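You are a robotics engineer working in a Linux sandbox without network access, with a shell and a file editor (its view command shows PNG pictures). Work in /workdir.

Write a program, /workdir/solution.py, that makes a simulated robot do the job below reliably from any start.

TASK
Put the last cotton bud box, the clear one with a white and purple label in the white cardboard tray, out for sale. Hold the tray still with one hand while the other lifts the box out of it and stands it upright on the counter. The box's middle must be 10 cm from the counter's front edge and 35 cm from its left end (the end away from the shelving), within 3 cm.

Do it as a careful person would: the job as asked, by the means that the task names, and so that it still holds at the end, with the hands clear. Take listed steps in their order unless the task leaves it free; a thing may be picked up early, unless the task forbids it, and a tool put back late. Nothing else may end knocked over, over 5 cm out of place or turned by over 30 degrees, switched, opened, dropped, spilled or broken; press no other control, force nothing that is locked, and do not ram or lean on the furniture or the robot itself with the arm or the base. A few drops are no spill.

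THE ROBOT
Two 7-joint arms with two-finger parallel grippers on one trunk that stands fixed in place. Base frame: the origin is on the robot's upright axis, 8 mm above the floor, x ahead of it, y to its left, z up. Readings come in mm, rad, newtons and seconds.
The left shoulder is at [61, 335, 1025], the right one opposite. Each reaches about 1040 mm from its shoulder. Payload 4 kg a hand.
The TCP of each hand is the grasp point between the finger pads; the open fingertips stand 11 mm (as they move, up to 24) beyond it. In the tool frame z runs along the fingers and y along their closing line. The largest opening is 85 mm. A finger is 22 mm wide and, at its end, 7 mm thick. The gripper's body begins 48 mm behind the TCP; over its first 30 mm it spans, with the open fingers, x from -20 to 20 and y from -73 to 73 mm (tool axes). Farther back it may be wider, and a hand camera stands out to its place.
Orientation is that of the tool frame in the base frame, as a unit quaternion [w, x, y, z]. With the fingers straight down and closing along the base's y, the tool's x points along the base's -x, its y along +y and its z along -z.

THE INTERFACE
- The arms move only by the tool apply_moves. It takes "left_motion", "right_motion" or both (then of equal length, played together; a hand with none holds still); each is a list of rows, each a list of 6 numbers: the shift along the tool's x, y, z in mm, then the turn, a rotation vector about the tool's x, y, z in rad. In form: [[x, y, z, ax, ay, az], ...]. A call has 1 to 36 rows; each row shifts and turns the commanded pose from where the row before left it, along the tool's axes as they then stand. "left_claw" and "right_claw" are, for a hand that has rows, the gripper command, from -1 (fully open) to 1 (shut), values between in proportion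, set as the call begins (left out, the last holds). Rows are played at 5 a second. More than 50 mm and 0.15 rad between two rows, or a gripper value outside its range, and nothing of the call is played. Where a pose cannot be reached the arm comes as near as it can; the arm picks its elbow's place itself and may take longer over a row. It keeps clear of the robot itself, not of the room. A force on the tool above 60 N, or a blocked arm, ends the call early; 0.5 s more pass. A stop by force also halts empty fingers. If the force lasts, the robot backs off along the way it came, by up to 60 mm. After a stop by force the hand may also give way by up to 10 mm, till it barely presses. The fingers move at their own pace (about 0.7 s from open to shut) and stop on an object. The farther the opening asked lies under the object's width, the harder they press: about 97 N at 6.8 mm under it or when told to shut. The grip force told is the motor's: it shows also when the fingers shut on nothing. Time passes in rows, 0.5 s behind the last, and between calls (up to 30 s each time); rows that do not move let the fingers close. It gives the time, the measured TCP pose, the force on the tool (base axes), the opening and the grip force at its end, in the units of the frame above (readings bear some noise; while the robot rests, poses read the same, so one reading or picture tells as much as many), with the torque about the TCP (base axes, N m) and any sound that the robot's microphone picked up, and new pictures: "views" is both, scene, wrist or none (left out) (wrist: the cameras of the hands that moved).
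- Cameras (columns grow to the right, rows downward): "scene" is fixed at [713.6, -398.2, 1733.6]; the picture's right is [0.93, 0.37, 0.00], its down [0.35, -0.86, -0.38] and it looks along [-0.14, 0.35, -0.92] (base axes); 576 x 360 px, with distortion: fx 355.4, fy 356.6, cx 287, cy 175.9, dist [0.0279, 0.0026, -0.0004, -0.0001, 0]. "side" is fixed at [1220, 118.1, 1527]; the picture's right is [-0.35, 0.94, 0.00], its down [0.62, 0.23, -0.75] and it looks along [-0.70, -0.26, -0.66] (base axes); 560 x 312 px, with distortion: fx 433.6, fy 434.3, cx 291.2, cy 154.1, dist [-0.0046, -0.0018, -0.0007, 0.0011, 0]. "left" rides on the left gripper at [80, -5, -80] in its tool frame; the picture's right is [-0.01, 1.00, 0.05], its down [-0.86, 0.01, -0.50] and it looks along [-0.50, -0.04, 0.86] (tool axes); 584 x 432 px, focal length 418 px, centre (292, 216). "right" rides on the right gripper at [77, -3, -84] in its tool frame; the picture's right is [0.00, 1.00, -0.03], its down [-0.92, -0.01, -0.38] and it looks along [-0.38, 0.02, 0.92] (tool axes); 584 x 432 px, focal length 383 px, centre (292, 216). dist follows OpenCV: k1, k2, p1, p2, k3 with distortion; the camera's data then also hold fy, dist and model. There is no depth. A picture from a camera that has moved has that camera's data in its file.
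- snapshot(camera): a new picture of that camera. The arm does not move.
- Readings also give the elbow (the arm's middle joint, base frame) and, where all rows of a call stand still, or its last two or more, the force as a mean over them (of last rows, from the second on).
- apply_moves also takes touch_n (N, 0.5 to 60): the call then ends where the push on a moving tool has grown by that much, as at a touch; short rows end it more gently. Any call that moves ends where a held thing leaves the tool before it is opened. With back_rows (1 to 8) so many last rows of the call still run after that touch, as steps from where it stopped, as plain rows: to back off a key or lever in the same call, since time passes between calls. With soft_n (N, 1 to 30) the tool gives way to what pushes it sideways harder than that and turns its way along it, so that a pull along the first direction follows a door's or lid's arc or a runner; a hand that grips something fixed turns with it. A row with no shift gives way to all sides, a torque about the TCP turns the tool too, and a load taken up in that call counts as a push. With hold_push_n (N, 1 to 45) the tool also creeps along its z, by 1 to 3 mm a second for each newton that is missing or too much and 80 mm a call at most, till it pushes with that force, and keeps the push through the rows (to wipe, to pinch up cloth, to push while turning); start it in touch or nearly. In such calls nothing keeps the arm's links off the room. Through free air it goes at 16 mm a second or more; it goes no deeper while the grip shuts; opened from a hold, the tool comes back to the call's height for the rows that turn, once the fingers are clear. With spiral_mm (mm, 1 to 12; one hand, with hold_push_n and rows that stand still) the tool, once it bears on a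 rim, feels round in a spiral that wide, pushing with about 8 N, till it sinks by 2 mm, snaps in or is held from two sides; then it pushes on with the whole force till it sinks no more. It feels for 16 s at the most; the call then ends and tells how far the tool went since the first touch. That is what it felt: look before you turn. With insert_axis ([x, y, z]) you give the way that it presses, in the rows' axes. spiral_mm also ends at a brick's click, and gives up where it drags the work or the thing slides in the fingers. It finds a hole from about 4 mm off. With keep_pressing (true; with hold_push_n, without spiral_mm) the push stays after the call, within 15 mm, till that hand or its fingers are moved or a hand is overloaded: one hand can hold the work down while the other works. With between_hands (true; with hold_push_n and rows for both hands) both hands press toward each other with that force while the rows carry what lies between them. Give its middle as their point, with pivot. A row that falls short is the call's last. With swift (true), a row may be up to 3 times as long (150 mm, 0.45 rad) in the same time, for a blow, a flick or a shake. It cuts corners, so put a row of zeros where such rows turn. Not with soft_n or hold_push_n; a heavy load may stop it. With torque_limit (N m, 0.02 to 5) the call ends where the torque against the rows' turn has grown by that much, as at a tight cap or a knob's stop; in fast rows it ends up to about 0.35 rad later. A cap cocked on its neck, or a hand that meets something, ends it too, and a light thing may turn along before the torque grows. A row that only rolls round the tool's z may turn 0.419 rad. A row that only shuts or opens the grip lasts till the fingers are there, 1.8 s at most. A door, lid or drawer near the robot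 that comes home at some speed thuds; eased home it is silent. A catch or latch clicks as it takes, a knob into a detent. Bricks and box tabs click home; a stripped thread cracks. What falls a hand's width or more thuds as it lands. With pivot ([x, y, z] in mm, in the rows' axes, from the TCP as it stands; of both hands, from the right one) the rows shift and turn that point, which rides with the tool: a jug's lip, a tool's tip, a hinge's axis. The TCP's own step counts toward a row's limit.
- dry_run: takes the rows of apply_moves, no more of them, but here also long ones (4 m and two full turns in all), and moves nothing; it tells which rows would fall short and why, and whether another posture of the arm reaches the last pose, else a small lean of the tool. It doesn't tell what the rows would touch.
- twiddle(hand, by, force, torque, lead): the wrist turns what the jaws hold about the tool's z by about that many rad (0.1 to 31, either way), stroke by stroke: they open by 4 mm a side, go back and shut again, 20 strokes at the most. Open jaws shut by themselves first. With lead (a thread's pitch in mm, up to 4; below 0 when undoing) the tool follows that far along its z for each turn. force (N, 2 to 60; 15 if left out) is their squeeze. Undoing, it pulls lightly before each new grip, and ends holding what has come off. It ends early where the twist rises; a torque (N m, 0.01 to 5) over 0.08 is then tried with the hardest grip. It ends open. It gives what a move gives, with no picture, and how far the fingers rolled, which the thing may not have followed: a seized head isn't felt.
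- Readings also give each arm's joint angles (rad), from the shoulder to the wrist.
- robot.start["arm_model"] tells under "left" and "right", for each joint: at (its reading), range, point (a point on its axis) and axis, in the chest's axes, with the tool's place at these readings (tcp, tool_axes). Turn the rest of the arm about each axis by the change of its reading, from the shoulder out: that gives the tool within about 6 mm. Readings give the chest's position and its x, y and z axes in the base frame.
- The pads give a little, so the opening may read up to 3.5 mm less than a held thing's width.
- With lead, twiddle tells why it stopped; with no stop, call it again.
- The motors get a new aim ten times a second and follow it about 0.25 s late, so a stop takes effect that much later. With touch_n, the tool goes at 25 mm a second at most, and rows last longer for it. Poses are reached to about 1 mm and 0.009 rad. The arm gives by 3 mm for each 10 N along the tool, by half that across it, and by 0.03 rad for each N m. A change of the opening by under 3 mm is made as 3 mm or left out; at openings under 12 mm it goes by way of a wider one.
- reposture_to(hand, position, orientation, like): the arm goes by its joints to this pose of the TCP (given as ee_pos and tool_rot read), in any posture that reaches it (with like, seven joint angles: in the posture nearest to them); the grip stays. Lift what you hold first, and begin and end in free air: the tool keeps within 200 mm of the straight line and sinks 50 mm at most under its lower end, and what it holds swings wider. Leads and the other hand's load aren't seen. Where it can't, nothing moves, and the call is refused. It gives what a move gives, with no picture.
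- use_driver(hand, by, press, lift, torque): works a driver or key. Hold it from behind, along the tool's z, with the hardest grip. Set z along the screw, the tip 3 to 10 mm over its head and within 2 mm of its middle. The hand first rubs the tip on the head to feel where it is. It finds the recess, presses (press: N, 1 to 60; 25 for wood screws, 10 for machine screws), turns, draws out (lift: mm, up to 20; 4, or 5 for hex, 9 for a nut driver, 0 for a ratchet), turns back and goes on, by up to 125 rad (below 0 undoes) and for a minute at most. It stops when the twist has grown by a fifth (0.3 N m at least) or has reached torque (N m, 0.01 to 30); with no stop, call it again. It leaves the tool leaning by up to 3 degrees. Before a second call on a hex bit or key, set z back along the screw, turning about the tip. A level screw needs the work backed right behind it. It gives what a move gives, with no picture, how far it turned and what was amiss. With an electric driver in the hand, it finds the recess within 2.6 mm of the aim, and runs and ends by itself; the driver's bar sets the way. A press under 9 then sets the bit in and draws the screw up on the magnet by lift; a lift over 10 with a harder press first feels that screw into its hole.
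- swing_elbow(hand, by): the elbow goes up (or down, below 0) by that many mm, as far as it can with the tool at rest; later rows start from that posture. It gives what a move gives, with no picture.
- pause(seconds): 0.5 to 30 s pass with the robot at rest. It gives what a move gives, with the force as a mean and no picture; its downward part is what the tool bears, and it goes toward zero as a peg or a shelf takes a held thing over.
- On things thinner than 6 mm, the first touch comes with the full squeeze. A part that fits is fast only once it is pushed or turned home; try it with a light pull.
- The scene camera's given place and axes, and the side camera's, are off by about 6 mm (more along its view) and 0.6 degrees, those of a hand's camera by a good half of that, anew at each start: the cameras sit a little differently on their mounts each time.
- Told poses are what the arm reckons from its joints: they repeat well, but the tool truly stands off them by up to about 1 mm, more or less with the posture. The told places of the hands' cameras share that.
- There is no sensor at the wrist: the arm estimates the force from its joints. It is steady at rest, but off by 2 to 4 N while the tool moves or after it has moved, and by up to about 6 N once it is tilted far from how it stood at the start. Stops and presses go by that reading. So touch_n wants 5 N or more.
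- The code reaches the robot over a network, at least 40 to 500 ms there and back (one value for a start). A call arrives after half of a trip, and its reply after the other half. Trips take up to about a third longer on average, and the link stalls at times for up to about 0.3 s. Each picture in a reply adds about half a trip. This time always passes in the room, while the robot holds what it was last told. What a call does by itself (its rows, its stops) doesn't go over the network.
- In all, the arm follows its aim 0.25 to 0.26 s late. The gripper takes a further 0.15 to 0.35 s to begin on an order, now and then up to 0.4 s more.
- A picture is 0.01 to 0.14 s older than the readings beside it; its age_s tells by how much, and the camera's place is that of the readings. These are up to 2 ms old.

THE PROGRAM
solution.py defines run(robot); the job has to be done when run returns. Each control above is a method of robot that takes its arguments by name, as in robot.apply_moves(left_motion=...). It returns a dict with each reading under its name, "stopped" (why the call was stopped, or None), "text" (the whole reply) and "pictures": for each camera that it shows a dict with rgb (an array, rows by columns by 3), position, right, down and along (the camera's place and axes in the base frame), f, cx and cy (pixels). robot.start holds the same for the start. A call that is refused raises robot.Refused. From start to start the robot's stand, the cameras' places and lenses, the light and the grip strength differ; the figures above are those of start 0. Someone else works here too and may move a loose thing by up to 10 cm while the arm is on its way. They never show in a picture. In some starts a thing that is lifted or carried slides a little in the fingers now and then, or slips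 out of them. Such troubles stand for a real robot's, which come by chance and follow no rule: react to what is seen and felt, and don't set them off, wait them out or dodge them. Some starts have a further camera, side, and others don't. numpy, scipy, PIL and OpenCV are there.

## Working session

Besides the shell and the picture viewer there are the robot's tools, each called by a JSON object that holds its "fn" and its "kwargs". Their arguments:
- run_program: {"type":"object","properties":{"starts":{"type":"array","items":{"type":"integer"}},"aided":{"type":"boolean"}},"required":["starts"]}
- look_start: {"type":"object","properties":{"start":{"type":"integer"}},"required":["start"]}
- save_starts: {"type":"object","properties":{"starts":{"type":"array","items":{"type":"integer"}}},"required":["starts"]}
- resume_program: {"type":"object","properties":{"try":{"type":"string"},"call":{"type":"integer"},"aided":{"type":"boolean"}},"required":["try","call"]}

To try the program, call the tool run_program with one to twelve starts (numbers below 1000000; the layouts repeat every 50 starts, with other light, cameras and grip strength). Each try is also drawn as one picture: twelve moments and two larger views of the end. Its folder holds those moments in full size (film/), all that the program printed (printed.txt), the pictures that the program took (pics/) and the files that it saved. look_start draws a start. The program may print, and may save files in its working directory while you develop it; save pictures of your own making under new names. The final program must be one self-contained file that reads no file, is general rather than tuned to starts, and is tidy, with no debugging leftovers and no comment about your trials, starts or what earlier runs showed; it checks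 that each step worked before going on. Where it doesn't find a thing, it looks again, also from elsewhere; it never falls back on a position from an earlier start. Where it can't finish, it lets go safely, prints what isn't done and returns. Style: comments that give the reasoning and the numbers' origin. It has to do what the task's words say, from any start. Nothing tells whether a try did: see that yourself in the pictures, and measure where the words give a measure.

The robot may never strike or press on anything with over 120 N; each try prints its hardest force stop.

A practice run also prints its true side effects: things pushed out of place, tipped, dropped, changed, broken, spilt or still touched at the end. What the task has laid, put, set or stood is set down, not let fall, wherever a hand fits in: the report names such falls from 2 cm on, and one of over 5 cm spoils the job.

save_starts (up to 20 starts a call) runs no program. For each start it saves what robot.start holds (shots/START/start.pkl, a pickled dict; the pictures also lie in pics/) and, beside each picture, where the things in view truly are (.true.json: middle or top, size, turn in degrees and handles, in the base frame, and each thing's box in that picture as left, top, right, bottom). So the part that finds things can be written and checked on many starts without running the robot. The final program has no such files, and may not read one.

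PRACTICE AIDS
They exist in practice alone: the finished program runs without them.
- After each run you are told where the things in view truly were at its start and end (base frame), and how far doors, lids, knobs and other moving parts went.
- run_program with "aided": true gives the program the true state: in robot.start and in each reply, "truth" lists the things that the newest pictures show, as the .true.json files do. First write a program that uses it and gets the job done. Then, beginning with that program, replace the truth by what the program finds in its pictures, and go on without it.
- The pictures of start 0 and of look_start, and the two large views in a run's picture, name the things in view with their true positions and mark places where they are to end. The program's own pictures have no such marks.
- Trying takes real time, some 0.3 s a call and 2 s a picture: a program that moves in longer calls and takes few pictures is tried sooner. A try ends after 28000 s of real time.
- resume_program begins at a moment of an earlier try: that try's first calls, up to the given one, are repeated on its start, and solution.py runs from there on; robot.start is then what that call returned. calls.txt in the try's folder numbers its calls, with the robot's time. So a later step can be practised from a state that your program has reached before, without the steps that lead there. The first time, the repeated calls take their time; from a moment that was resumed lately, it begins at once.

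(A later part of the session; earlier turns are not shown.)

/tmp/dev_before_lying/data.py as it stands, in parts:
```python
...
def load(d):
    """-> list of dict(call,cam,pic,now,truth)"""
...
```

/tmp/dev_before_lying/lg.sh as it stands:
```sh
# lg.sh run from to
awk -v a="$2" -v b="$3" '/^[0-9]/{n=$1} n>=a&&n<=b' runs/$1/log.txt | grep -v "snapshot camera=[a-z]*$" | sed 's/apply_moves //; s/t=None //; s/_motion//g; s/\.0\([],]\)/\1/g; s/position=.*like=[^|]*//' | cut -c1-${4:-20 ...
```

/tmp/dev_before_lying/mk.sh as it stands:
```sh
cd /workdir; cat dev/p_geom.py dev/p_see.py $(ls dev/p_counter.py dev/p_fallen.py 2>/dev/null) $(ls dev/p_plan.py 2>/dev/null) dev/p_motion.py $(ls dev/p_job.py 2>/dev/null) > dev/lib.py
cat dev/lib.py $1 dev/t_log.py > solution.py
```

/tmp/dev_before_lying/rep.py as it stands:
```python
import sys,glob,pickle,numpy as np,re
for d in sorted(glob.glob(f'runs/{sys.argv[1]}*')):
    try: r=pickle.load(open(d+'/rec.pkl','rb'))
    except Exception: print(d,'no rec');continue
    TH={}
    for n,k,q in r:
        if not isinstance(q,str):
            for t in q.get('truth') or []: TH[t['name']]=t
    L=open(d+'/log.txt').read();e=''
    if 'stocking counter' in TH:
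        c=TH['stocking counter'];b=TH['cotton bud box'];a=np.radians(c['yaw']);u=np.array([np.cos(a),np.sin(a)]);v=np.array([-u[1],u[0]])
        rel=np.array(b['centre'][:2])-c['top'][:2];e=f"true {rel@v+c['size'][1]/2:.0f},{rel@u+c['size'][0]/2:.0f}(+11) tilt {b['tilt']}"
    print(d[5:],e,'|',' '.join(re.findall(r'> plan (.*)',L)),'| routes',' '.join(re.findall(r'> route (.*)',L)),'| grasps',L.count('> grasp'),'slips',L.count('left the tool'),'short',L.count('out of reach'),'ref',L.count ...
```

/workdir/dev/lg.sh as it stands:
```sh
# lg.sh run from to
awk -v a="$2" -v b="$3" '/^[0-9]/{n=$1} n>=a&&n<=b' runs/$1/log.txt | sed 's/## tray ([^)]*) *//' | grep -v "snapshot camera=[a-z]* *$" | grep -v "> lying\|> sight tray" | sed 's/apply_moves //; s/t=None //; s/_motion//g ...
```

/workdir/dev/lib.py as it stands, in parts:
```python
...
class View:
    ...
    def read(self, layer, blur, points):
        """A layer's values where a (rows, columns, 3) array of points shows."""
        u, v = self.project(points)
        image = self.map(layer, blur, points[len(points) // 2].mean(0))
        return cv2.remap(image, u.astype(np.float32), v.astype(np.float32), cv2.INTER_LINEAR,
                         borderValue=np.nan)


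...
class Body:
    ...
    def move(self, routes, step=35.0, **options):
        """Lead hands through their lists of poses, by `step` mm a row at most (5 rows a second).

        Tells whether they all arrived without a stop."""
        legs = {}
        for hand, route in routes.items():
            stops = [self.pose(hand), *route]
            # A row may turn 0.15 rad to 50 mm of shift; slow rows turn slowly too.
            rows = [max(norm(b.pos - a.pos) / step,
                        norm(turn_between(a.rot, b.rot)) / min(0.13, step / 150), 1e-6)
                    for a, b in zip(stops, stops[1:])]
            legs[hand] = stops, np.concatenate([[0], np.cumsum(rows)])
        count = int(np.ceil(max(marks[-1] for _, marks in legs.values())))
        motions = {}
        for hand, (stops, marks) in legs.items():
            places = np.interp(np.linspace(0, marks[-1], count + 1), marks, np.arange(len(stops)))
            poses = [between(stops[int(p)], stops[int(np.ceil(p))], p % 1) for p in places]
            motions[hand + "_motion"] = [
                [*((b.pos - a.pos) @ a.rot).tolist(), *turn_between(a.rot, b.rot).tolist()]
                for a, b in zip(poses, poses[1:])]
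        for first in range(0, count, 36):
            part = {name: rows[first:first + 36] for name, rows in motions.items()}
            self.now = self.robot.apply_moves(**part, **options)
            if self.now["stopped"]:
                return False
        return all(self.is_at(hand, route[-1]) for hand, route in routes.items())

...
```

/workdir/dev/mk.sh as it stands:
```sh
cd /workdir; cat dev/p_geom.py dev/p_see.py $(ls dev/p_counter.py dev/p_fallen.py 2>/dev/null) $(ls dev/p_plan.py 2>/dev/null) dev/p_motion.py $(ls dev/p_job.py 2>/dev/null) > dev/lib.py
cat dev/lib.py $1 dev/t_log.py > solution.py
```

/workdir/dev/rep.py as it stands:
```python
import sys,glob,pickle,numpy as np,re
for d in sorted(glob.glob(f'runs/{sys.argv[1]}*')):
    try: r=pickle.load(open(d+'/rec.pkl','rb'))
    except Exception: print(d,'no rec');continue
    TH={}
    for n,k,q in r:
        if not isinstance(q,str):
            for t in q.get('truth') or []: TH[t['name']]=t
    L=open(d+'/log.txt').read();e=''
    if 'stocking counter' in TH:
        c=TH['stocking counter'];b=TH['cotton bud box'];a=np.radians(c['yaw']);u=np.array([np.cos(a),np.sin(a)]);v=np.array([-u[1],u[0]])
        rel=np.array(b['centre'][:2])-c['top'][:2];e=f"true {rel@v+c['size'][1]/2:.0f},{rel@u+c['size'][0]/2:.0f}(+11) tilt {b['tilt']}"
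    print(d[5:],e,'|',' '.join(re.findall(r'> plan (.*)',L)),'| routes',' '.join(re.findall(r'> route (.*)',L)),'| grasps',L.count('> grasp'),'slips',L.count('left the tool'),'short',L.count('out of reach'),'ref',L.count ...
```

{"fn": "run_program", "kwargs": {"starts": [18,34,32,12,20], "aided": true}}

```text
start 18: the program ran to its end; ended at 307 s after 147 calls; force stops 0; side effects: none; picture: runs/015_start18/film.png
truly, at the start (base frame, mm): display tray middle [739.0, -45.0, 822.0], turned 15.0 degrees; cotton bud box middle [739.0, -45.0, 847.0], turned -75.0 degrees; stocking counter top [994.0, -46.0, 805.0], turned -85.0 degrees
truly, at the end (base frame, mm): display tray middle [740.0, -46.0, 822.0], turned 15.0 degrees; cotton bud box middle [693.0, 270.0, 843.0], turned -59.0 degrees; stocking counter top [994.0, -46.0, 805.0], turned -85.0 degrees; counter scale tare button middle [876.0, 358.0, 824.0], slid to -0.0 (shut 0.0, open 2.0); labeller hundreds dial middle [956.0, 288.0, 852.0], turned to 30.0 degrees (shut 0.0, open 270.0); labeller tens dial middle [955.0, 248.0, 852.0], turned to 60.0 degrees (shut 0.0, open 270.0); labeller units dial middle [953.0, 208.0, 852.0], turned to 0.0 degrees (shut 0.0, open 270.0); labeller trigger middle [919.0, 136.0, 825.0], turned to -0.0 degrees (shut 0.0, open 15.0); face cream carton middle [857.0, 567.0, 860.0], turned -75.0 degrees; price labeller middle [962.0, 189.0, 825.0], turned -92.0 degrees; counter scale middle [961.0, 422.0, 814.0], turned -85.0 degrees; price label roll middle [1011.0, 214.0, 822.0], turned -92.0 degrees
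truly, parts that move: counter scale tare button slides from 0 (shut) to 2 (open) mm: -0 at the start, -0 to -0 on the way, -0 at the end; labeller hundreds dial turns from 0 (shut) to 270 (open) degrees: 30 at the start, 30 to 30 on the way, 30 at the end; labeller tens dial turns from 0 (shut) to 270 (open) degrees: 60 at the start, 60 to 60 on the way, 60 at the end; labeller trigger turns from 0 (shut) to 15 (open) degrees: -0 at the start, -0 to -0 on the way, -0 at the end; labels drawer slides from 0 (shut) to 381 (open) mm: 0 at the start, 0 to 0 on the way, 0 at the end; labeller units dial turns from 0 (shut) to 270 (open) degrees: 0 at the start, 0 to 0 on the way, 0 at the end; counter cupboard door turns from 0 (shut) to 115 (open) degrees: 13.2 at the start, 13.2 to 13.2 on the way, 13.2 at the end; print button slides from 0 (shut) to 3 (open) mm: -0 at the start, -0 to -0 on the way, -0 at the end
The box stands 101 mm from the front edge and 347 mm from the left end.

start 34: the program ran to its end; ended at 135 s after 61 calls; force stops 0; side effects: none; picture: runs/015_start34/film.png
truly, at the start (base frame, mm): display tray middle [720.0, -75.0, 802.0], turned 13.0 degrees; cotton bud box middle [720.0, -75.0, 826.0], turned -77.0 degrees; stocking counter top [970.0, -87.0, 785.0], turned -86.0 degrees
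truly, at the end (base frame, mm): display tray middle [720.0, -76.0, 802.0], turned 13.0 degrees; cotton bud box middle [689.0, 221.0, 822.0], turned -89.0 degrees; stocking counter top [970.0, -87.0, 785.0], turned -86.0 degrees; counter scale tare button middle [866.0, 310.0, 802.0], slid to -0.0 (shut 0.0, open 2.0); labeller trigger middle [922.0, 92.0, 804.0], turned to -0.0 degrees (shut 0.0, open 15.0); face cream carton middle [852.0, 519.0, 839.0], turned -76.0 degrees; counter scale middle [950.0, 373.0, 793.0], turned -86.0 degrees; labels drawer middle [730.0, 18.0, 645.0], slid to 58.7 (shut 0.0, open 372.0); sponge middle [910.0, -415.0, 801.0]
truly, parts that move: counter scale tare button slides from 0 (shut) to 2 (open) mm: -0 at the start, -0 to -0 on the way, -0 at the end; labels drawer slides from 0 (shut) to 372 (open) mm: 58.7 at the start, 58.7 to 58.7 on the way, 58.7 at the end; labeller trigger turns from 0 (shut) to 15 (open) degrees: -0 at the start, -0 to -0 on the way, -0 at the end; long front case flap turns from 0 (shut) to 190 (open) degrees: 122.2 at the start, 122.2 to 122.2 on the way, 122.2 at the end; short left case flap turns from 0 (shut) to 190 (open) degrees: 108 at the start, 108 to 108 on the way, 108 at the end
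The box stands 102 mm from the front edge and 347 mm from the left end.

start 32: the program ran to its end; ended at 298 s after 139 calls; force stops 0; side effects: none; picture: runs/015_start32/film.png
truly, at the start (base frame, mm): display tray middle [739.0, -126.0, 794.0], turned 12.0 degrees; cotton bud box middle [739.0, -126.0, 818.0], turned -78.0 degrees; stocking counter top [992.0, -145.0, 777.0], turned -86.0 degrees
truly, at the end (base frame, mm): display tray middle [800.0, -158.0, 794.0], turned 13.0 degrees; cotton bud box middle [710.0, 161.0, 814.0], turned -90.0 degrees; stocking counter top [992.0, -145.0, 777.0], turned -86.0 degrees; counter scale tare button middle [887.0, 256.0, 796.0], slid to -0.0 (shut 0.0, open 2.0); labeller trigger middle [907.0, 37.0, 796.0], turned to -0.0 degrees (shut 0.0, open 15.0); labeller units dial middle [953.0, 101.0, 823.0], turned to 0.0 degrees (shut 0.0, open 270.0); labeller tens dial middle [961.0, 139.0, 823.0], turned to 60.0 degrees (shut 0.0, open 270.0); labeller hundreds dial middle [970.0, 178.0, 823.0], turned to 30.0 degrees (shut 0.0, open 270.0); price labeller middle [957.0, 80.0, 796.0], turned -103.0 degrees; counter scale middle [971.0, 316.0, 786.0], turned -86.0 degrees; price label roll middle [1010.0, 96.0, 794.0], turned -103.0 degrees; labels drawer middle [810.0, -37.0, 637.0], slid to 0.0 (shut 0.0, open 374.0)
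truly, parts that move: counter scale tare button slides from 0 (shut) to 2 (open) mm: -0 at the start, -0 to -0 on the way, -0 at the end; labeller trigger turns from 0 (shut) to 15 (open) degrees: -0 at the start, -0 to -0 on the way, -0 at the end; labels drawer slides from 0 (shut) to 374 (open) mm: 0 at the start, 0 to 0 on the way, 0 at the end; labeller units dial turns from 0 (shut) to 270 (open) degrees: 0 at the start, 0 to 0 on the way, 0 at the end; labeller tens dial turns from 0 (shut) to 270 (open) degrees: 60 at the start, 60 to 60 on the way, 60 at the end; labeller hundreds dial turns from 0 (shut) to 270 (open) degrees: 30 at the start, 30 to 30 on the way, 30 at the end; print button slides from 0 (shut) to 3 (open) mm: -0 at the start, -0 to -0 on the way, -0 at the end; testers drawer slides from 0 (shut) to 374 (open) mm: 0 at the start, 0 to 0 on the way, 0 at the end
The box stands 102 mm from the front edge and 351 mm from the left end.

start 12: the program ran to its end; ended at 128 s after 59 calls; force stops 0; side effects: shelf buds tipped; picture: runs/015_start12/film.png
truly, at the start (base frame, mm): display tray middle [797.0, -91.0, 809.0], turned 19.0 degrees; cotton bud box middle [797.0, -91.0, 834.0], turned -71.0 degrees; stocking counter top [1044.0, -97.0, 792.0], turned -83.0 degrees
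truly, at the end (base frame, mm): display tray middle [796.0, -90.0, 809.0], turned 19.0 degrees; cotton bud box middle [734.0, 58.0, 813.0], turned -100.0 degrees; stocking counter top [1044.0, -97.0, 792.0], turned -83.0 degrees; face cream carton middle [895.0, 510.0, 847.0], turned -73.0 degrees; counter scale tare button middle [924.0, 303.0, 812.0], slid to -0.0 (shut 0.0, open 2.0)
truly, parts that move: counter scale tare button slides from 0 (shut) to 2 (open) mm: -0 at the start, -0 to -0 on the way, -0 at the end; labeller hundreds dial turns from 0 (shut) to 270 (open) degrees: 30 at the start, 30 to 30 on the way, 30 at the end; labeller trigger turns from 0 (shut) to 15 (open) degrees: -0 at the start, -0 to -0 on the way, -0 at the end; labels drawer slides from 0 (shut) to 383 (open) mm: 0 at the start, 0 to 0 on the way, 0 at the end; labeller units dial turns from 0 (shut) to 270 (open) degrees: 0 at the start, 0 to 0 on the way, 0 at the end; labeller tens dial turns from 0 (shut) to 270 (open) degrees: 60 at the start, 60 to 60 on the way, 60 at the end; testers drawer slides from 0 (shut) to 383 (open) mm: 71.9 at the start, 71.9 to 71.9 on the way, 71.9 at the end; counter cupboard door turns from 0 (shut) to 115 (open) degrees: 7.5 at the start, 7.5 to 7.5 on the way, 7.5 at the end
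Not done: the box does not stand in its place, because the hands cannot reach the box and the tray together.

start 20: the program ran to its end; ended at 572 s after 280 calls; force stops 0; side effects: none; picture: runs/015_start20/film.png
truly, at the start (base frame, mm): display tray middle [752.0, -197.0, 840.0], turned -16.0 degrees; cotton bud box middle [752.0, -197.0, 865.0], turned -106.0 degrees; stocking counter top [1008.0, -250.0, 822.0], turned -94.0 degrees
truly, at the end (base frame, mm): display tray middle [752.0, -204.0, 840.0], turned -16.0 degrees; cotton bud box middle [759.0, 121.0, 861.0], turned -92.0 degrees; stocking counter top [1008.0, -250.0, 822.0], turned -94.0 degrees; labeller hundreds dial middle [998.0, 94.0, 870.0], turned to 30.0 degrees (shut 0.0, open 270.0); labeller tens dial middle [998.0, 54.0, 870.0], turned to 60.0 degrees (shut 0.0, open 270.0); labeller units dial middle [998.0, 13.0, 870.0], turned to 0.0 degrees (shut 0.0, open 270.0); price labeller middle [1008.0, -7.0, 843.0], turned -90.0 degrees; labeller trigger middle [967.0, -62.0, 843.0], turned to -0.0 degrees (shut 0.0, open 15.0); counter scale middle [1054.0, 228.0, 831.0], turned -94.0 degrees
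truly, parts that move: labeller trigger turns from 0 (shut) to 15 (open) degrees: -0 at the start, -0 to -0 on the way, -0 at the end; labels drawer slides from 0 (shut) to 388 (open) mm: 0 at the start, 0 to 0 on the way, 0 at the end; labeller units dial turns from 0 (shut) to 270 (open) degrees: 0 at the start, 0 to 0 on the way, 0 at the end; labeller tens dial turns from 0 (shut) to 270 (open) degrees: 60 at the start, 60 to 60 on the way, 60 at the end; labeller hundreds dial turns from 0 (shut) to 270 (open) degrees: 30 at the start, 30 to 30 on the way, 30 at the end; testers drawer slides from 0 (shut) to 388 (open) mm: 0 at the start, 0 to 0 on the way, 0 at the end; counter cupboard door turns from 0 (shut) to 115 (open) degrees: 0 at the start, 0 to 0 on the way, 0 at the end; print button slides from 0 (shut) to 3 (open) mm: -0 at the start, -0 to -0 on the way, -0 at the end
The box stands 102 mm from the front edge and 349 mm from the left end.
```

```bash
cd /workdir && python dev/rep.py 015; grep -n "> plan\|left the tool\|> grasp\|> route\|in hand\|##  box" runs/015_start20/log.txt | sed 's/apply_moves //; s/_motion//g; s/\.0\([],]\)/\1/g; s/F\[[^]]*\] //; s/ t=[0-9.]*//; s/the force on the tool changed by as much as was asked[^#]*/TOUCH /; s/: the held thing[^#]*/ LEFT /; s/| [lr] \[[^]]*\]//; s/^[0-9]*://' | cut -c1-150 | head -60
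```

```text
015_start12 true 79,489(+11) tilt 90 | left 26.0 0.0 0.0 | routes 4.1 | grasps 1 slips 0 short 2 ref 0 | Not done: the box does not stand in its place, because the hands cannot reach the box and the tray together.
015_start18 true 94,337(+11) tilt 0 | left 39.6 0.0 0.0 left 0.0 0.0 0.0 left 0.0 0.0 0.0 left 0.1 0.0 0.0 | routes 22.6 23.5 0.1 | grasps 2 slips 0 short 0 ref 0 | 101  347 
015_start20 true 98,337(+11) tilt 0 | right 73.9 0.0 0.0 right 77.5 0.0 0.0 right 79.1 0.0 30.0 left 21.1 0.0 0.0 left 19.9 0.0 0.0 left 20.0 0.0 0.0 | routes 3.4 | grasps 25 slips 0 short 0 ref 0 | 102  349 
015_start32 true 99,340(+11) tilt 0 | left 26.3 0.0 0.0 left 0.0 0.0 0.0 left 0.0 0.0 0.0 left 0.6 0.0 0.0 | routes 4.3 0.6 | grasps 2 slips 0 short 0 ref 0 | 102  351 
015_start34 true 99,336(+11) tilt 0 | left 23.4 0.0 0.0 | routes 4.0 0.2 | grasps 2 slips 0 short 2 ref 0 | 102  347 
0 start  ## tray ([752, -197, 840], -16, 0) ##  box ([752, -197, 865], -106, 0)
   > plan right 73.9 0.0 0.0
28 left=2 left_claw=0.96  w2.8 g75.9 ## tray ([751, -200, 840], -16, 0) ##  box ([751, -199, 865], -106, 0)
   > grasp right 7.5 0.0 37.0
31 right=2 right_claw=0.12  w44.0 g69.6 ##  box ([749, -198, 865], -105, 0)
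   > grasp right 7.5 0.0 37.0
36 right=2 right_claw=0.12  w44.0 g62.8 ##  box ([750, -198, 865], -105, 0)
   > grasp right 7.5 0.0 37.0
41 right=2 right_claw=0.12  w44.0 g62.1 ##  box ([748, -197, 865], -105, 0)
42 right=2 right_claw=-1.0  w85.2 g0.1 ##  box ([747, -197, 865], -105, 0)
43 right=4  w85.2 g0.1 ##  box ([748, -197, 865], -105, 0)
   > grasp right 7.5 0.0 37.0
46 right=2 right_claw=0.12  w44.0 g62.1 ##  box ([749, -198, 865], -105, 0)
   > grasp right 7.5 0.0 37.0
51 right=2 right_claw=0.12  w44.0 g62.6 ##  box ([750, -198, 865], -106, 0)
   > grasp right 7.5 0.0 37.0
56 right=2 right_claw=0.12  w44.0 g69.2 ##  box ([751, -198, 865], -106, 0)
   > plan right 77.5 0.0 0.0
79 left=2 left_claw=0.96  w3.2 g75.3 ## tray ([750, -201, 840], -16, 0) ##  box ([750, -199, 865], -106, 0)
   > grasp right 7.5 0.0 37.0
82 right=2 right_claw=0.12  w44.0 g62.8 ##  box ([748, -198, 865], -106, 0)
   > grasp right 7.5 0.0 37.0
87 right=2 right_claw=0.12  w44.0 g62.5 ##  box ([749, -199, 865], -106, 0)
   > grasp right 7.5 0.0 37.0
92 right=2 right_claw=0.12  w44.0 g61.8 ##  box ([750, -199, 865], -107, 0)
   > grasp right 7.5 0.0 37.0
97 right=2 right_claw=0.12  w44.0 g69.0 ##  box ([751, -199, 865], -107, 0)
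   > grasp right 7.5 0.0 37.0
102 right=2 right_claw=0.12  w44.0 g63.2 ##  box ([753, -199, 865], -107, 0)
   > grasp right 7.5 0.0 37.0
107 right=2 right_claw=0.12  w44.0 g62.2 ##  box ([751, -198, 865], -107, 0)
108 right=2 right_claw=-1.0  w85.2 g0.1 ##  box ([750, -198, 865], -107, 0)
   > plan right 79.1 0.0 30.0
130 left=2 left_claw=0.96  w3.2 g75.7 ## tray ([750, -202, 840], -16, 0) ##  box ([750, -200, 865], -107, 0)
132 right=2 right_claw=-0.08  w47.2 g4.6 ## tray ([750, -203, 840], -16, 0) ##  box ([751, -200, 865], -106, 0)
133 right=8  w46.8 g3.3 ## tray ([750, -202, 840], -16, 0) ##  box ([753, -200, 865], -77, 0)
134 right=2 right_claw=-1.0  w85.2 g0.1 ## tray ([750, -203, 840], -16, 0) ##  box ([753, -199, 865], -76, 0)
   > plan left 21.1 0.0 0.0
   > grasp left 15.0 0.0 52.0
158 left=11 touch_n=8  w85.2 g0.0 ## tray ([750, -203, 840], -16, 0) ##  box ([753, -200, 865], -76, 0)
159 left=2 left_claw=0.12  w44.0 g62.6 ##  box ([754, -200, 865], -76, 0)
   > grasp left 15.0 0.0 52.0
164 left=2 left_claw=0.12  w44.0 g61.3 ## tray ([750, -203, 840], -16, 0) ##  box ([755, -200, 865], -75, 0)
   > grasp left 15.0 0.0 52.0
169 left=2 left_claw=0.12  w44.0 g63.6 ## tray ([750, -203, 840], -16, 0) ##  box ([756, -200, 866], -75, 0)
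170 left=2 left_claw=-1.0  w85.2 g0.0 ##  box ([756, -199, 865], -75, 0)
   > grasp left 15.0 0.0 52.0
   > grasp left 15.0 0.0 52.0
179 left=2 left_claw=0.12  w44.0 g62.7 ##  box ([757, -199, 865], -74, 0)
   > grasp left 15.0 0.0 52.0
184 left=2 left_claw=0.12  w44.0 g62.7 ##  box ([758, -199, 865], -74, 0)
   > plan left 19.9 0.0 0.0
207 right=2 right_claw=0.96  w3.2 g74.9 ## tray ([751, -203, 840], -16, 0) ##  box ([759, -199, 865], -74, 0)
   > grasp left 15.0 0.0 52.0
210 left=2 left_claw=0.12  w44.0 g63.0 ##  box ([760, -199, 865], -74, 0)
   > grasp left 15.0 0.0 52.0
214 left=10 touch_n=8  w85.2 g0.0 ##  box ([759, -199, 865], -74, 0)
215 left=2 left_claw=0.12  w44.0 g62.3 ##  box ([760, -199, 865], -73, 0)
   > grasp left 15.0 0.0 52.0
220 left=2 left_claw=0.12  w44.0 g63.4 ##  box ([761, -199, 865], -73, 0)
```

```bash
cd /workdir && python - <<'E'
import glob,re,pickle,numpy as np
for d in sorted(glob.glob('runs/01[0-5]*')):
    L=open(d+'/log.txt').read();m=re.search(r'> corner .* box \[.*?\] \[(.*?)\]',L)
    if not m: continue
    r=pickle.load(open(d+'/rec.pkl','rb'));t=[t for t in r[0][2]['truth'] if t['name']=='cotton bud box']
    w=[float(a) for a,g in re.findall(r' w(4\d\.\d) g([\d.]+)',L) if float(g)>10]
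    print(d[5:].replace('start',''),np.round(np.array(m[1].split(),float)-(t[0]['size'] if t else 0),1),round(np.median(w)-float(m[1].split()[1]),1),end=' | ')
E
sh dev/lg.sh 015_start12 44 60 150 | tail -8
```

```text
011_0 [-0.2  1.3  2.7] -1.5 | 011_1 [ 0.9  1.8 -0.9] -1.3 | 011_12 [0.4 1.4 1.2] -1.6 | 011_18 [0.3 0.9 0.2] -0.6 | 011_22 [0.4 1.1 1.4] -0.5 | 011_23 [0.  1.3 1.4] -1.4 | 011_25 [0.4 1.4 1.1] -0.9 | 011_7 [0.2 0.8 0.1] -0.6 | 012_12 [0.6 1.3 0.9] -1.1 | 012_18 [-0.2  0.8  1. ] -0.9 | 012_22 [-0.2  0.7  2.3] -0.8 | 012_23 [0.1 1.3 1.1] -1.4 | 012_25 [0.5 1.4 1.3] -0.9 | 012_7 [0.3 0.9 0.2] -0.3 | 013_14 [0.5 1.4 1. ] -1.5 | 013_15 [-0.4  1.1  0. ] -0.9 | 013_16 [-2.1  0.4  5.3] -0.6 | 013_2 [0.1 1.  1.4] -1.1 | 013_20 [ 3.7 -1.5 -8. ] 1.5 | 013_26 [-0.6  0.7  1.7] -0.7 | 013_35 [0.4 1.1 0.7] -1.6 | 013_5 [ 0.9  1.4 -0.2] -1.1 | 014_15 [-0.5  1.3  0.3] -1.4 | 014_18 [ 0.7  0.9 -0.8] -0.4 | 014_22 [0.4 1.1 1.9] -1.2 | 014_8 [0.6 1.4 0.3] -1.7 | 015_12 [0.3 1.3 1.1] -1.1 | 015_18 [-0.1  0.5  0.7] -0.2 | 015_20 [ 0.1 -2.8 -0.2] 2.8 | 015_32 [0.8 1.5 0. ] -1.2 | 015_34 [0.7 1.5 1.6] -1.2 | 49 right=8 | r [715, -200, 946] w85 g0.0
50 left=11 | l [690, -3.1, 946] w85 g0.1
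53 left=5 | l [640, 147, 968] w85 g0.0
54 right=5 | r [703, -41, 968] w85 g0.0
   > sight box [926 190 826] 77 116 0.0 2 22.0
   > sight box [734  58 810] 44 80 0.0 2 54.5
58 left=7 | l [537, 329, 1032] w85 g0.0
59 right=10 | r [539, -328, 1029] w85 g0.1
```

```bash
cd /workdir && sh dev/mk.sh && wc dev/p_*.py && cat dev/p_geom.py dev/p_see.py
```

```text
  133   709  5925 dev/p_counter.py
  237  1130  8225 dev/p_geom.py
  559  3105 28156 dev/p_job.py
  103   535  4906 dev/p_motion.py
  275  1997 14540 dev/p_plan.py
  314  2228 16089 dev/p_see.py
 1621  9704 77841 total
"""Hold the display tray with one hand while the other stands the cotton bud box on the counter.

Lengths are in mm and angles in rad, in the robot's base frame unless said otherwise.
"""
from collections import namedtuple
from contextlib import suppress
from functools import partial
from itertools import product

import cv2
import numpy as np
from scipy.ndimage import distance_transform_edt, map_coordinates
from scipy.optimize import least_squares
from scipy.spatial.distance import cdist
from scipy.spatial.transform import Rotation

# The task's own measures.
FROM_FRONT, FROM_LEFT_END = 100.0, 350.0

# Rough length, width and height of the two articles. They serve to recognise them; the
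# sizes that the hands go by are measured in the pictures.
TRAY_SIZE = np.array([190.0, 128.0, 35.0])
BOX_SIZE = np.array([107.0, 43.0, 76.0])
# The order of the box's three sizes in each way that it can rest.
UPRIGHT, FLAT, ON_END = [0, 1, 2], [0, 2, 1], [2, 1, 0]
CARD = 4.0  # thickness of the tray's floor and walls

# From the gripper's description.
FULL_OPENING = 85.0
PAD_HALF = 11.0   # half a finger's width
LINK_HALF = 20.0  # half the width of the links and the body behind the fingers

# Upper arm and forearm add up to 735 mm; the last 17 mm would need a straight elbow.
WRIST_REACH = 718.0

HANDS = ("left", "right")
OTHER = {"left": "right", "right": "left"}
SIDE = {"left": 1.0, "right": -1.0}
UP = np.array([0.0, 0.0, 1.0])
DEG = np.pi / 180


def _note(*a): pass


class Trouble(Exception):
    """A step did not work; the message says which."""


# ------------------------------------------------------------------------------ geometry

Pose = namedtuple("Pose", "pos rot")


def norm(v):
    return np.linalg.norm(v, axis=-1)


def wrap(angle, period=2 * np.pi):
    return (angle + period / 2) % period - period / 2


def level(heading):
    return np.array([np.cos(heading), np.sin(heading), 0.0])


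def heading_of(v):
    return np.arctan2(v[1], v[0])


def turn(rotvec):
    return Rotation.from_rotvec(rotvec).as_matrix()


def turn_between(a, b):
    """Rotation vector from orientation a to orientation b, in a's axes."""
    return Rotation.from_matrix(a.T @ b).as_rotvec()


def aim(heading, tilt):
    """Fingers down but tilted toward a heading, closing line level, camera on the upper side."""
    z = np.sin(tilt) * level(heading) - np.cos(tilt) * UP
    x = np.cos(tilt) * level(heading) + np.sin(tilt) * UP
    return np.column_stack([x, np.cross(z, x), z])


def shifted(pose, by):
    return Pose(pose.pos + by, pose.rot)


def rolled(pose, angle=np.pi):
    return Pose(pose.pos, pose.rot @ turn(angle * UP))


def swivelled(thing, centre, angle):
    """A pose or block turned about the vertical through a point."""
    change = turn(angle * UP)
    return thing._replace(pos=centre + change @ (thing.pos - centre), rot=change @ thing.rot)


def carried(thing, old, new):
    """Where a pose or block gets to when what it is fixed to goes from one place to another."""
    change = new.rot @ old.rot.T
    return thing._replace(pos=new.pos + change @ (thing.pos - old.pos), rot=change @ thing.rot)


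def between(a, b, part):
    return Pose(a.pos + part * (b.pos - a.pos), a.rot @ turn(part * turn_between(a.rot, b.rot)))


class Block(namedtuple("Block", "pos rot size")):
    """A cuboid: its middle, its axes (length, width, height) as columns, and its size."""

    @property
    def heading(self):
        return heading_of(self.rot[:, 0])

    @property
    def lean(self):
        return np.arccos(np.clip(self.rot[2, 2], -1, 1))

    @property
    def flat(self):
        return self.size[2] < self.size[1]

    @property
    def on_end(self):
        return self.size[2] > self.size[0]

    @property
    def top(self):
        return self.pos[2] + np.abs(self.rot[2]) @ self.size / 2

    @property
    def foot(self):
        return 2 * self.pos[2] - self.top

    def at(self, parts):
        """Points given in parts of the half sizes: (1, 1, 1) is a top corner."""
        return self.pos + (np.asarray(parts) * self.size / 2) @ self.rot.T

    def distance(self, points):
        over = np.abs((points - self.pos) @ self.rot) - self.size / 2
        return norm(np.maximum(over, 0)) + np.minimum(over.max(-1), 0)

    def gap(self, balls):
        return (self.distance(balls[:, :3]) - balls[:, 3]).min()


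def standing(x, y, foot, heading, size):
    return Block(np.array([x, y, foot + size[2] / 2]), turn(heading * UP), np.array(size, float))


def walls_of(tray):
    walls = []
    for axis, side in product((0, 1), (-1, 1)):
        size = tray.size.copy()
        size[axis] = CARD
        walls.append(Block(tray.pos + side * tray.rot[:, axis] * (tray.size[axis] - CARD) / 2,
                           tray.rot, size))
    return walls


def tip_reach(opening):
    """How far the fingertips stand beyond the TCP: they swing on 57.5 mm links, which gives
    the stated 11 mm when open and 24 mm when shut."""
    return np.sqrt(57.5 ** 2 - (opening / 2 - 5.5) ** 2) - 33.0


def hand_balls(pose, opening):
    """Balls (x, y, z, radius) that cover the fingers, their links, the camera and the wrist."""
    half, tip = opening / 2, tip_reach(opening)
    finger = [(x, half + 4, tip - back, 7) for x in (-5, 5) for back in (6, 19, 32)]
    finger += [(0, half + 13, tip - 47, 18), (0, half / 2 + 42, tip - 68, 15),
               (0, half / 4 + 48, tip - 90, 17)]
    balls = finger + [(x, -y, z, r) for x, y, z, r in finger]
    balls += [(84, y, -94, 22) for y in (-34, 0, 34)] + [(55, 0, -115, 22), (0, 0, -82, 36)]
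    balls += [(0, 0, z, 46) for z in (-125, -170, -215, -260)] + [(0, 0, -310, 64)]
    balls = np.array(balls, float)
    balls[:, :3] = pose.pos + balls[:, :3] @ pose.rot.T
    return balls


def block_balls(block):
    """Small balls on a block's corners, edges and faces."""
    points = block.at(list(product((-0.9, -0.45, 0, 0.45, 0.9), (-0.75, 0.75), (-0.85, 0, 0.85))))
    return np.column_stack([points, np.full(len(points), 8.0)])


def gap(a, b):
    return (cdist(a[:, :3], b[:, :3]) - a[:, 3:] - b[:, 3]).min()


class Arm:
    """An arm as shoulder, elbow and wrist: enough to judge reach and clearance."""

    def __init__(self, hand, start):
        model = start["arm_model"][hand]
        shoulder, elbow, wrist = np.array(model["point"])[[1, 3, 5]]
        self.side = SIDE[hand]
        self.shoulder = np.array(start["chest position"]) + shoulder @ np.array(start["chest axes"])
        self.upper, self.fore = norm(elbow - shoulder), norm(wrist - elbow)
        self.hand_length = norm(np.array(model["tcp"]) - wrist)

    def wrist(self, pose):
        return pose.pos - self.hand_length * pose.rot[:, 2]

    def bearing(self, point):
        return heading_of(point - self.shoulder)

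    def stretch(self, pose):
        return norm(self.wrist(pose) - self.shoulder)

    def reaches(self, *poses, spare=0):
        """The wrist is in reach and not bent back by more than its joint's 117 degrees allow."""
        return all(400 < self.stretch(p) < WRIST_REACH + spare
                   and (self.wrist(p) - self.shoulder) @ p.rot[:, 2] > -0.42 * self.stretch(p)
                   for p in poses)

    def elbow(self, pose, swing):
        """The elbow's place when it is swung outward by an angle from its highest."""
        line = self.wrist(pose) - self.shoulder
        length = norm(line)
        line = line / length
        along = (length ** 2 + self.upper ** 2 - self.fore ** 2) / (2 * length)
        high = UP - line[2] * line
        out = self.side * np.array([-line[1], line[0], 0.0])
        off = (np.cos(swing) * high + np.sin(swing) * out) / norm(high)
        return self.shoulder + along * line + np.sqrt(max(self.upper ** 2 - along ** 2, 0)) * off

    def balls(self, pose, opening, elbow=None):
        """The hand's balls and the arm's, whose links are about 100 mm thick."""
        elbow = self.elbow(pose, 30 * DEG) if elbow is None else elbow
        links = np.vstack([np.linspace(self.wrist(pose), elbow, 8)[1:],
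                           np.linspace(elbow, self.shoulder, 8)[1:4]])
        return np.vstack([hand_balls(pose, opening), np.column_stack([links, np.full(10, 54.0)])])


# -------------------------------------------------------------------------------- seeing

def blurred(image, sigma):
    return cv2.GaussianBlur(image, (0, 0), max(sigma, 0.5))


class View:
    """A picture with its camera. What the robot's own parts hide reads as NaN."""

    def __init__(self, picture, hiding=(), offset=0.0):
        self.pos = np.array(picture["position"], float) + offset
        self.axes = np.array([picture[name] for name in ("right", "down", "along")], float)
        self.focal = picture["f"], picture.get("fy", picture["f"])
        self.centre = picture["cx"], picture["cy"]
        self.radial = [float(k) for k in picture.get("dist", (0, 0))[:2]]
        # In logarithms, exposure and colour cast are constants that drop out of differences.
        red, green, blue = np.log(np.asarray(picture["rgb"], np.float32) + 8).transpose(2, 0, 1)
        grey, pale = (red + green + blue) / 3, (red + green) / 2 - blue
        self.layers = {"grey": grey, "light": np.exp(grey) / 600, "red": red - green,
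                       "pale": 2 * pale,      # white card against the blue counter
                       "white": grey + pale}  # the same, and lit card against shaded card
        self.hidden = np.zeros(grey.shape, np.float32)
        for ball in hiding:
            self._hide(ball)
        self._maps = {}

    def _hide(self, ball):
        ray = ball[:3] - self.pos
        if ray @ self.axes[2] < 1.3 * ball[3]:
            return
        a = np.cross(ray, self.axes[1])
        b = np.cross(ray, a)
        angles = np.linspace(0, 2 * np.pi, 16)[:, None]
        rim = ball[:3] + (ball[3] + 2) * (np.cos(angles) * a / norm(a) + np.sin(angles) * b / norm(b))
        outline = np.clip(np.stack(self.project(rim), -1), -5000, 5000).astype(np.int32)
        cv2.fillConvexPoly(self.hidden, outline, np.nan)

    def project(self, points):
        x, y, z = np.moveaxis((points - self.pos) @ self.axes.T, -1, 0).astype(np.float32)
        z = np.maximum(z, 0.1)
        x, y = x / z, y / z
        r2 = np.minimum(x * x + y * y, 1.5)
        bend = 1 + r2 * (self.radial[0] + r2 * self.radial[1])
        return self.centre[0] + self.focal[0] * bend * x, self.centre[1] + self.focal[1] * bend * y

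    def map(self, layer, blur, near):
        """A layer, blurred over so many mm at the distance of the point `near`."""
        per_mm = 1.1 ** round(np.log(self.focal[0] / norm(near - self.pos)) / np.log(1.1))
        key = layer, blur, per_mm
        if key not in self._maps:
            if layer == "dots":
                # The buds' heads, 5 mm apart, vary in every direction; plain edges do not.
                fine = blurred(self.layers["grey"], 0.7 * per_mm)
                strength = cv2.cornerMinEigenVal(fine, 2 * max(int(2.5 * per_mm), 1) + 1)
                image = 0.15 * np.log(np.sqrt(np.abs(strength)) * per_mm + 0.01)
            else:
                image = self.layers[layer]
            self._maps[key] = blurred(image, blur * per_mm) + self.hidden
        return self._maps[key]

    def read(self, layer, blur, points):
        """A layer's values where a (rows, columns, 3) array of points shows."""
        u, v = self.project(points)
        image = self.map(layer, blur, points[len(points) // 2].mean(0))
        return cv2.remap(image, u.astype(np.float32), v.astype(np.float32), cv2.INTER_LINEAR,
                         borderValue=np.nan)


# A thing is recognised by cues: places on it (in parts of its half sizes) where a layer
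# falls along a direction, on a face with a given normal. `spread` is how far to both sides
# of the place the layer is read: wide cues draw a rough guess in, narrow ones pin it down.
Cue = namedtuple("Cue", "layer spread parts across normal")


def cue_line(layer, spread, start, end, across, count, normal=UP):
    parts = np.linspace(start, end, 2 * count + 1)[1::2]
    return Cue(layer, spread, parts, np.tile(across, (count, 1)), np.tile(normal, (count, 1)))


def joined(cues):
    return Cue(*cues[0][:2], *(np.vstack(field) for field in list(zip(*cues))[2:]))


def cue_frame(layer, spread, x, y, counts, outward=1, middle=(0, 0)):
    """A rectangle on the top face, with half sizes x and y, at which a layer falls outward."""
    sides = []
    for s in (-1, 1):
        way = s * outward
        sides += [cue_line(layer, spread, (-x, s * y, 1), (x, s * y, 1), (0, way, 0), counts[0]),
                  cue_line(layer, spread, (s * x, -y, 1), (s * x, y, 1), (way, 0, 0), counts[1])]
    frame = joined(sides)
    return frame._replace(parts=frame.parts + (*middle, 0))


def tray_cues(spread):
    """Pale against the counter; closer up, a bright rim 3.5 mm wide and the walls' feet."""
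    if spread > 4:
        return [cue_frame("pale", spread, 1, 1, (8, 6))]
    x, y = 1 - 3.5 / (TRAY_SIZE[:2] / 2)
    feet = [cue_line("pale", spread, (-1, s, -1), (1, s, -1), (0, 0.7 * s, -0.7), 14, (0, s, 0))
            for s in (-1, 1)]
    return [joined([cue_frame("white", spread, 1, 1, (24, 18)),
                    cue_frame("white", spread, x, y, (16, 12), -1)]), joined(feet)]


def lid_cues(spread):
    """A field of dots; closer up, a bright seal on each end, and the lid's bright outline."""
    cues = [cue_frame("dots", max(spread, 4.0), 0.97, 0.95, (10, 4))]
    if spread < 4:
        cues.append(joined([cue_frame("grey", spread, 0.082, 0.335, (4, 6), 1, (0.918 * s, 0))
                            for s in (-1, 1)]))
    if spread < 1.5:
        x, y = 1 - 1.8 / (BOX_SIZE[:2] / 2)
        cues.append(joined([cue_frame("grey", spread, 1, 1, (18, 8)),
                            cue_frame("grey", spread, x, y, (18, 8), -1)]))
    return cues


# The rectangles that mark the box's other faces, with the lid toward +y on a label and
# toward +x on an end: layer, half sizes, cues per side, 1 for light or -1 for dark, middle.
FACES = {
    "front": [("grey", 0.265, 0.635, (6, 12), -1, (-0.715, 0.035)),  # purple block
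              ("grey", 0.715, 0.635, (12, 6), 1, (0.265, 0.035)),    # rest of the label
              ("grey", 0.595, 0.115, (10, 2), -1, (0.275, 0.375))],  # brand name
    "back": [("grey", 0.985, 0.635, (16, 6), 1, (0, 0.035)),         # label
             ("grey", 0.285, 0.23, (12, 8), -1, (0.545, -0.03)),     # bar code
             ("grey", 0.515, 0.07, (10, 2), -1, (-0.335, 0.45))],    # heading
    "end": [("pale", 1, 1, (10, 6), 1, (0, 0)),                      # outline
            ("grey", 0.09, 0.33, (2, 6), 1, (0.575, 0)),             # end of the seal
            ("grey", 0.055, 0.33, (1, 6), -1, (0.72, 0))],           # the seal's stripe
}


def face_cues(face, way, spread):
    """One of those faces; a `way` of -1 turns it half round."""
    return [cue_frame(layer, spread, *frame, way * np.array(middle))
            for layer, *frame, middle in FACES[face]]


def agreement(views, cues, pos, rot, size):
    """For each of many placings of a thing, how well its cues show: up to 1, about 0 by chance."""
    total, seen = np.zeros(len(pos)), np.zeros(len(pos))
    to_base = rot.transpose(0, 2, 1)
    for cue in cues:
        places = pos[:, None] + (cue.parts * size[:, None] / 2) @ to_base
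        across = cue.spread * cue.across @ to_base
        normal = cue.normal @ to_base
        for view in views:
            ray = view.pos - places
            # A face seen at less than about 20 degrees counts for less.
            weight = np.clip(3 * (ray * normal).sum(-1) / norm(ray), 0, 1)
            high, low = (view.read(cue.layer, 0.55 * cue.spread, places + s * across) for s in (-1, 1))
            # A step of a fifth is a full vote, so one strong edge can't outvote the rest.
            vote = np.tanh((high - low) / 0.2)
            weight[np.isnan(vote)] = 0
            total += (weight * np.nan_to_num(vote)).sum(1)
            seen += weight.sum(1)
    # The added count keeps a placing that is nearly out of sight from winning on a few cues.
    return total / (seen + 0.25 * len(views) * sum(len(cue.parts) for cue in cues))


def varied(block, changes):
    """Placings from rows of nine changes in the block's own axes: shift, turn and growth.

    The middle of the top face stays put under turn and growth, since the cues lie there."""
    rot = block.rot @ turn(changes[:, 3:6])
    size = block.size + changes[:, 6:]
    pos = block.at(UP) + changes[:, :3] @ block.rot.T - rot[:, :, 2] * size[:, 2:] / 2
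    return pos, rot, size


def settle(views, cues, block, shift, turning=(0, 0, 0), growth=(0, 0, 0), rounds=8, count=120):
    """The best placing near a block, by the cross-entropy method, and its agreement."""
    random = np.random.default_rng(0)
    scale = np.array([*shift, *turning, *growth], float)
    mean, shape = np.zeros(9), np.eye(9)
    best = mean
    for _ in range(rounds):
        tries = np.vstack([best, mean, random.multivariate_normal(mean, shape, count)])
        scores = agreement(views, cues, *varied(block, tries * scale))
        # A slight pull to the guess decides what the pictures leave open.
        order = np.argsort(0.001 * (tries[:, scale > 0] ** 2).sum(1) - scores)
        best, score, elite = tries[order[0]], scores[order[0]], tries[order[:count // 8]]
        shape = 0.25 * shape + 0.75 * (elite - mean).T @ (elite - mean) / len(elite)
        mean = elite.mean(0)
    return Block(*(field[0] for field in varied(block, best[None] * scale))), score


def scan(views, cues, size, places, headings, keep):
    """The few best distinct placings of an upright thing among all places and headings."""
    sizes = np.tile(size, (len(places), 1))
    scores = np.array([agreement(views, cues, places, turn(h * UP)[None], sizes) for h in headings])
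    found = []
    for _ in range(keep):
        h, p = np.unravel_index(scores.argmax(), scores.shape)
        found.append(Block(places[p], turn(headings[h] * UP), size))
        alike = np.abs(wrap(headings - headings[h], np.pi)) < 0.5
        scores[np.ix_(alike, norm(places - places[p]) < size[1] / 3)] = -1
    return found


def square(middle, reach, step):
    steps = np.arange(-reach, reach + 1, step)
    return middle + np.array([(x, y, 0.0) for x in steps for y in steps])


def follow(views, cues, block, loose=0.0):
    """An upright thing within some mm of a guess whose height may be off by `loose`."""
    block, _ = settle(views, cues(5), block, (4, 4, loose), (0, 0, 0.06), rounds=4)
    block, rough = settle(views, cues(2.5), block, (4, 4, loose), (0, 0, 0.04))
    block, fine = settle(views, cues(1.2), block, (1, 1, loose / 3), (0, 0, 0.012), rounds=6)
    return block, (rough + fine) / 2


def surest(fits):
    return max(fits, key=lambda fit: fit[1])


def find(views, cues, guess, reach, loose=0.0, steps_per_length=16):
    """An upright thing at any heading within `reach` of a guess, and its agreement."""
    step = guess.size[0] / steps_per_length
    found = scan(views, cues(step), guess.size, square(guess.pos, reach, step),
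                 np.arange(0, 180, 10) * DEG, 3)
    return surest(follow(views, cues, block, loose) for block in (guess, *found))


def find_leaning(views, size, tray):
    """A box that has come down with one end on the tray's rim, and its agreement."""
    places, rots = [], []
    for wall, way, lean, skew in product(walls_of(tray), (-1, 1), np.arange(19, 42, 3) * DEG,
                                         np.arange(-40, 41, 10) * DEG):
        along, down = wall.rot[:, wall.size.argmax()], way * wall.rot[:, wall.size.argmin()]
        tilt = turn(lean * np.cross(UP, down))
        rot = tilt @ turn((heading_of(down) + skew) * UP)
        # From astride the rim it slides down its own slope until a corner meets the ground.
        astride = Block(wall.at(UP) + size[2] / 2 * rot[:, 2], rot, size)
        middle = astride.pos + (astride.foot - tray.foot - CARD / 2) / np.sin(lean) * tilt @ down
        for offset in np.arange(-wall.size.max() / 2, wall.size.max() / 2, 7):
            places.append(middle + offset * along)
            rots.append(rot)
    scores = agreement(views, lid_cues(7), np.array(places), np.array(rots), size[None])
    fits = []
    for i in np.argsort(-scores)[:5]:
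        box, _ = settle(views, lid_cues(5), Block(places[i], rots[i], size), (4, 4, 2), (0.04,) * 3)
        box, rough = settle(views, lid_cues(2.5), box, (3, 3, 2), (0.04,) * 3, rounds=12)
        box, fine = settle(views, lid_cues(1.2), box, (1, 1, 1), (0.02,) * 3)
        fits.append((box, (rough + fine) / 2))
    return surest(fits)


def find_fallen(views, guess, reach):
    """A box that lies flat or stands on its end, as the guess does, and its agreement."""
    fits = []
    for face, way in product(("front", "back") if guess.flat else ("end",), (1, -1)):
        cues = partial(face_cues, face, way)
        box, _ = find(views, cues, guess, reach, 1.5, 30)
        # Any pale or dark patch fits one rectangle, so the worst of the three counts.
        score = min(settle(views, [cue], box, (0.3, 0.3, 0), rounds=1)[1] for cue in cues(1.5))
        fits.append((box if way > 0 else swivelled(box, box.pos, np.pi), score))
    _note("lying", np.array([100 * f[1] for f in fits]))
    return surest(fits)


def measure(views, cues, block, loose):
    """An upright thing's size as well. Its height can be `loose` only with views from two sides."""
    block, _ = settle(views, cues(2.5), block, (3, 3, loose), (0, 0, 0.02), 0.02 * block.size, 14, 200)
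    return settle(views, cues(1.2), block, (1, 1, loose / 3), (0, 0, 0.01), 0.015 * block.size, 14, 200)[0]


def follow_held(first, gripped, view):
    """Where a held box is now, and the correlation (1 at best) on which that rests.

    The hand's view `first` shows it just after it was gripped, placed as `gripped`. Between
    the fingers it can only slide and pitch, and the lid's fine pattern tells by how much."""
    def pattern(view, points):
        return view.read("grey", 0.5, points) - view.read("grey", 2.0, points)

    box = carried(gripped, Pose(first.pos, first.axes.T), Pose(view.pos, view.axes.T))
    parts = np.array(list(product(np.linspace(-1, 1, 64), np.linspace(-0.95, 0.95, 22), [0.95])))
    wanted = pattern(first, gripped.at(parts)[None])[0]
    parts, wanted = parts[np.isfinite(wanted)], wanted[np.isfinite(wanted)]
    fits = []
    for pitch in np.arange(-24, 25, 2) * DEG:
        pos, rot, _ = varied(box, np.array([(x, 0, z, 0, pitch, 0, 0, 0, 0)
                                            for x in range(-14, 15) for z in range(-36, 5, 2)]))
        seen = np.nan_to_num(pattern(view, pos[:, None] + (parts * box.size / 2) @ rot[0].T))
        scores = seen @ wanted / (norm(seen) * norm(wanted) + 1e-6)
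        fits.append((Block(pos[scores.argmax()], rot[0], box.size), scores.max()))
    return surest(fits)


def camera_offset(pictures, pose, opening):
    """How far a hand's camera truly sits from its told place, in the tool's axes.

    The open fingers serve as a gauge. They show alike in all of that camera's pictures, so
    the brightest value of each pixel gives them dark on a light ground. `pose` is that of
    the last picture."""
    view = View({**pictures[-1], "rgb": np.max([p["rgb"] for p in pictures], axis=0)})
    pads = Block(pose.pos + (tip_reach(opening) - 15) * pose.rot[:, 2], pose.rot,
                 np.array([2 * PAD_HALF, opening, 30.0]))
    seen = pads
    for spread, loose in ((2.5, 3.0), (1.0, 1.5), (0.5, 0.7)):
        edges = []
        for s in (-1, 1):
            edges += [cue_line("light", spread, (-1, s, -1), (-1, s, 0.8), (0, s, 0), 12, -UP),
                      cue_line("light", spread, (-0.8, s, 1), (0.8, s, 1), (0, s, 0), 12, -UP),
                      cue_line("light", spread, (1, 1.03 * s, 1), (1, 1.13 * s, 1), -UP, 8, -UP)]
        seen, score = settle([view], [joined(edges)], seen, (loose,) * 3)
    offset = (pads.pos - seen.pos) @ pose.rot
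    _note("offset", offset, 100 * score)
    # The told place is good to some mm; much more than that would be a false match.
    return offset if score > 0.15 and norm(offset) < 15 else np.zeros(3)
```

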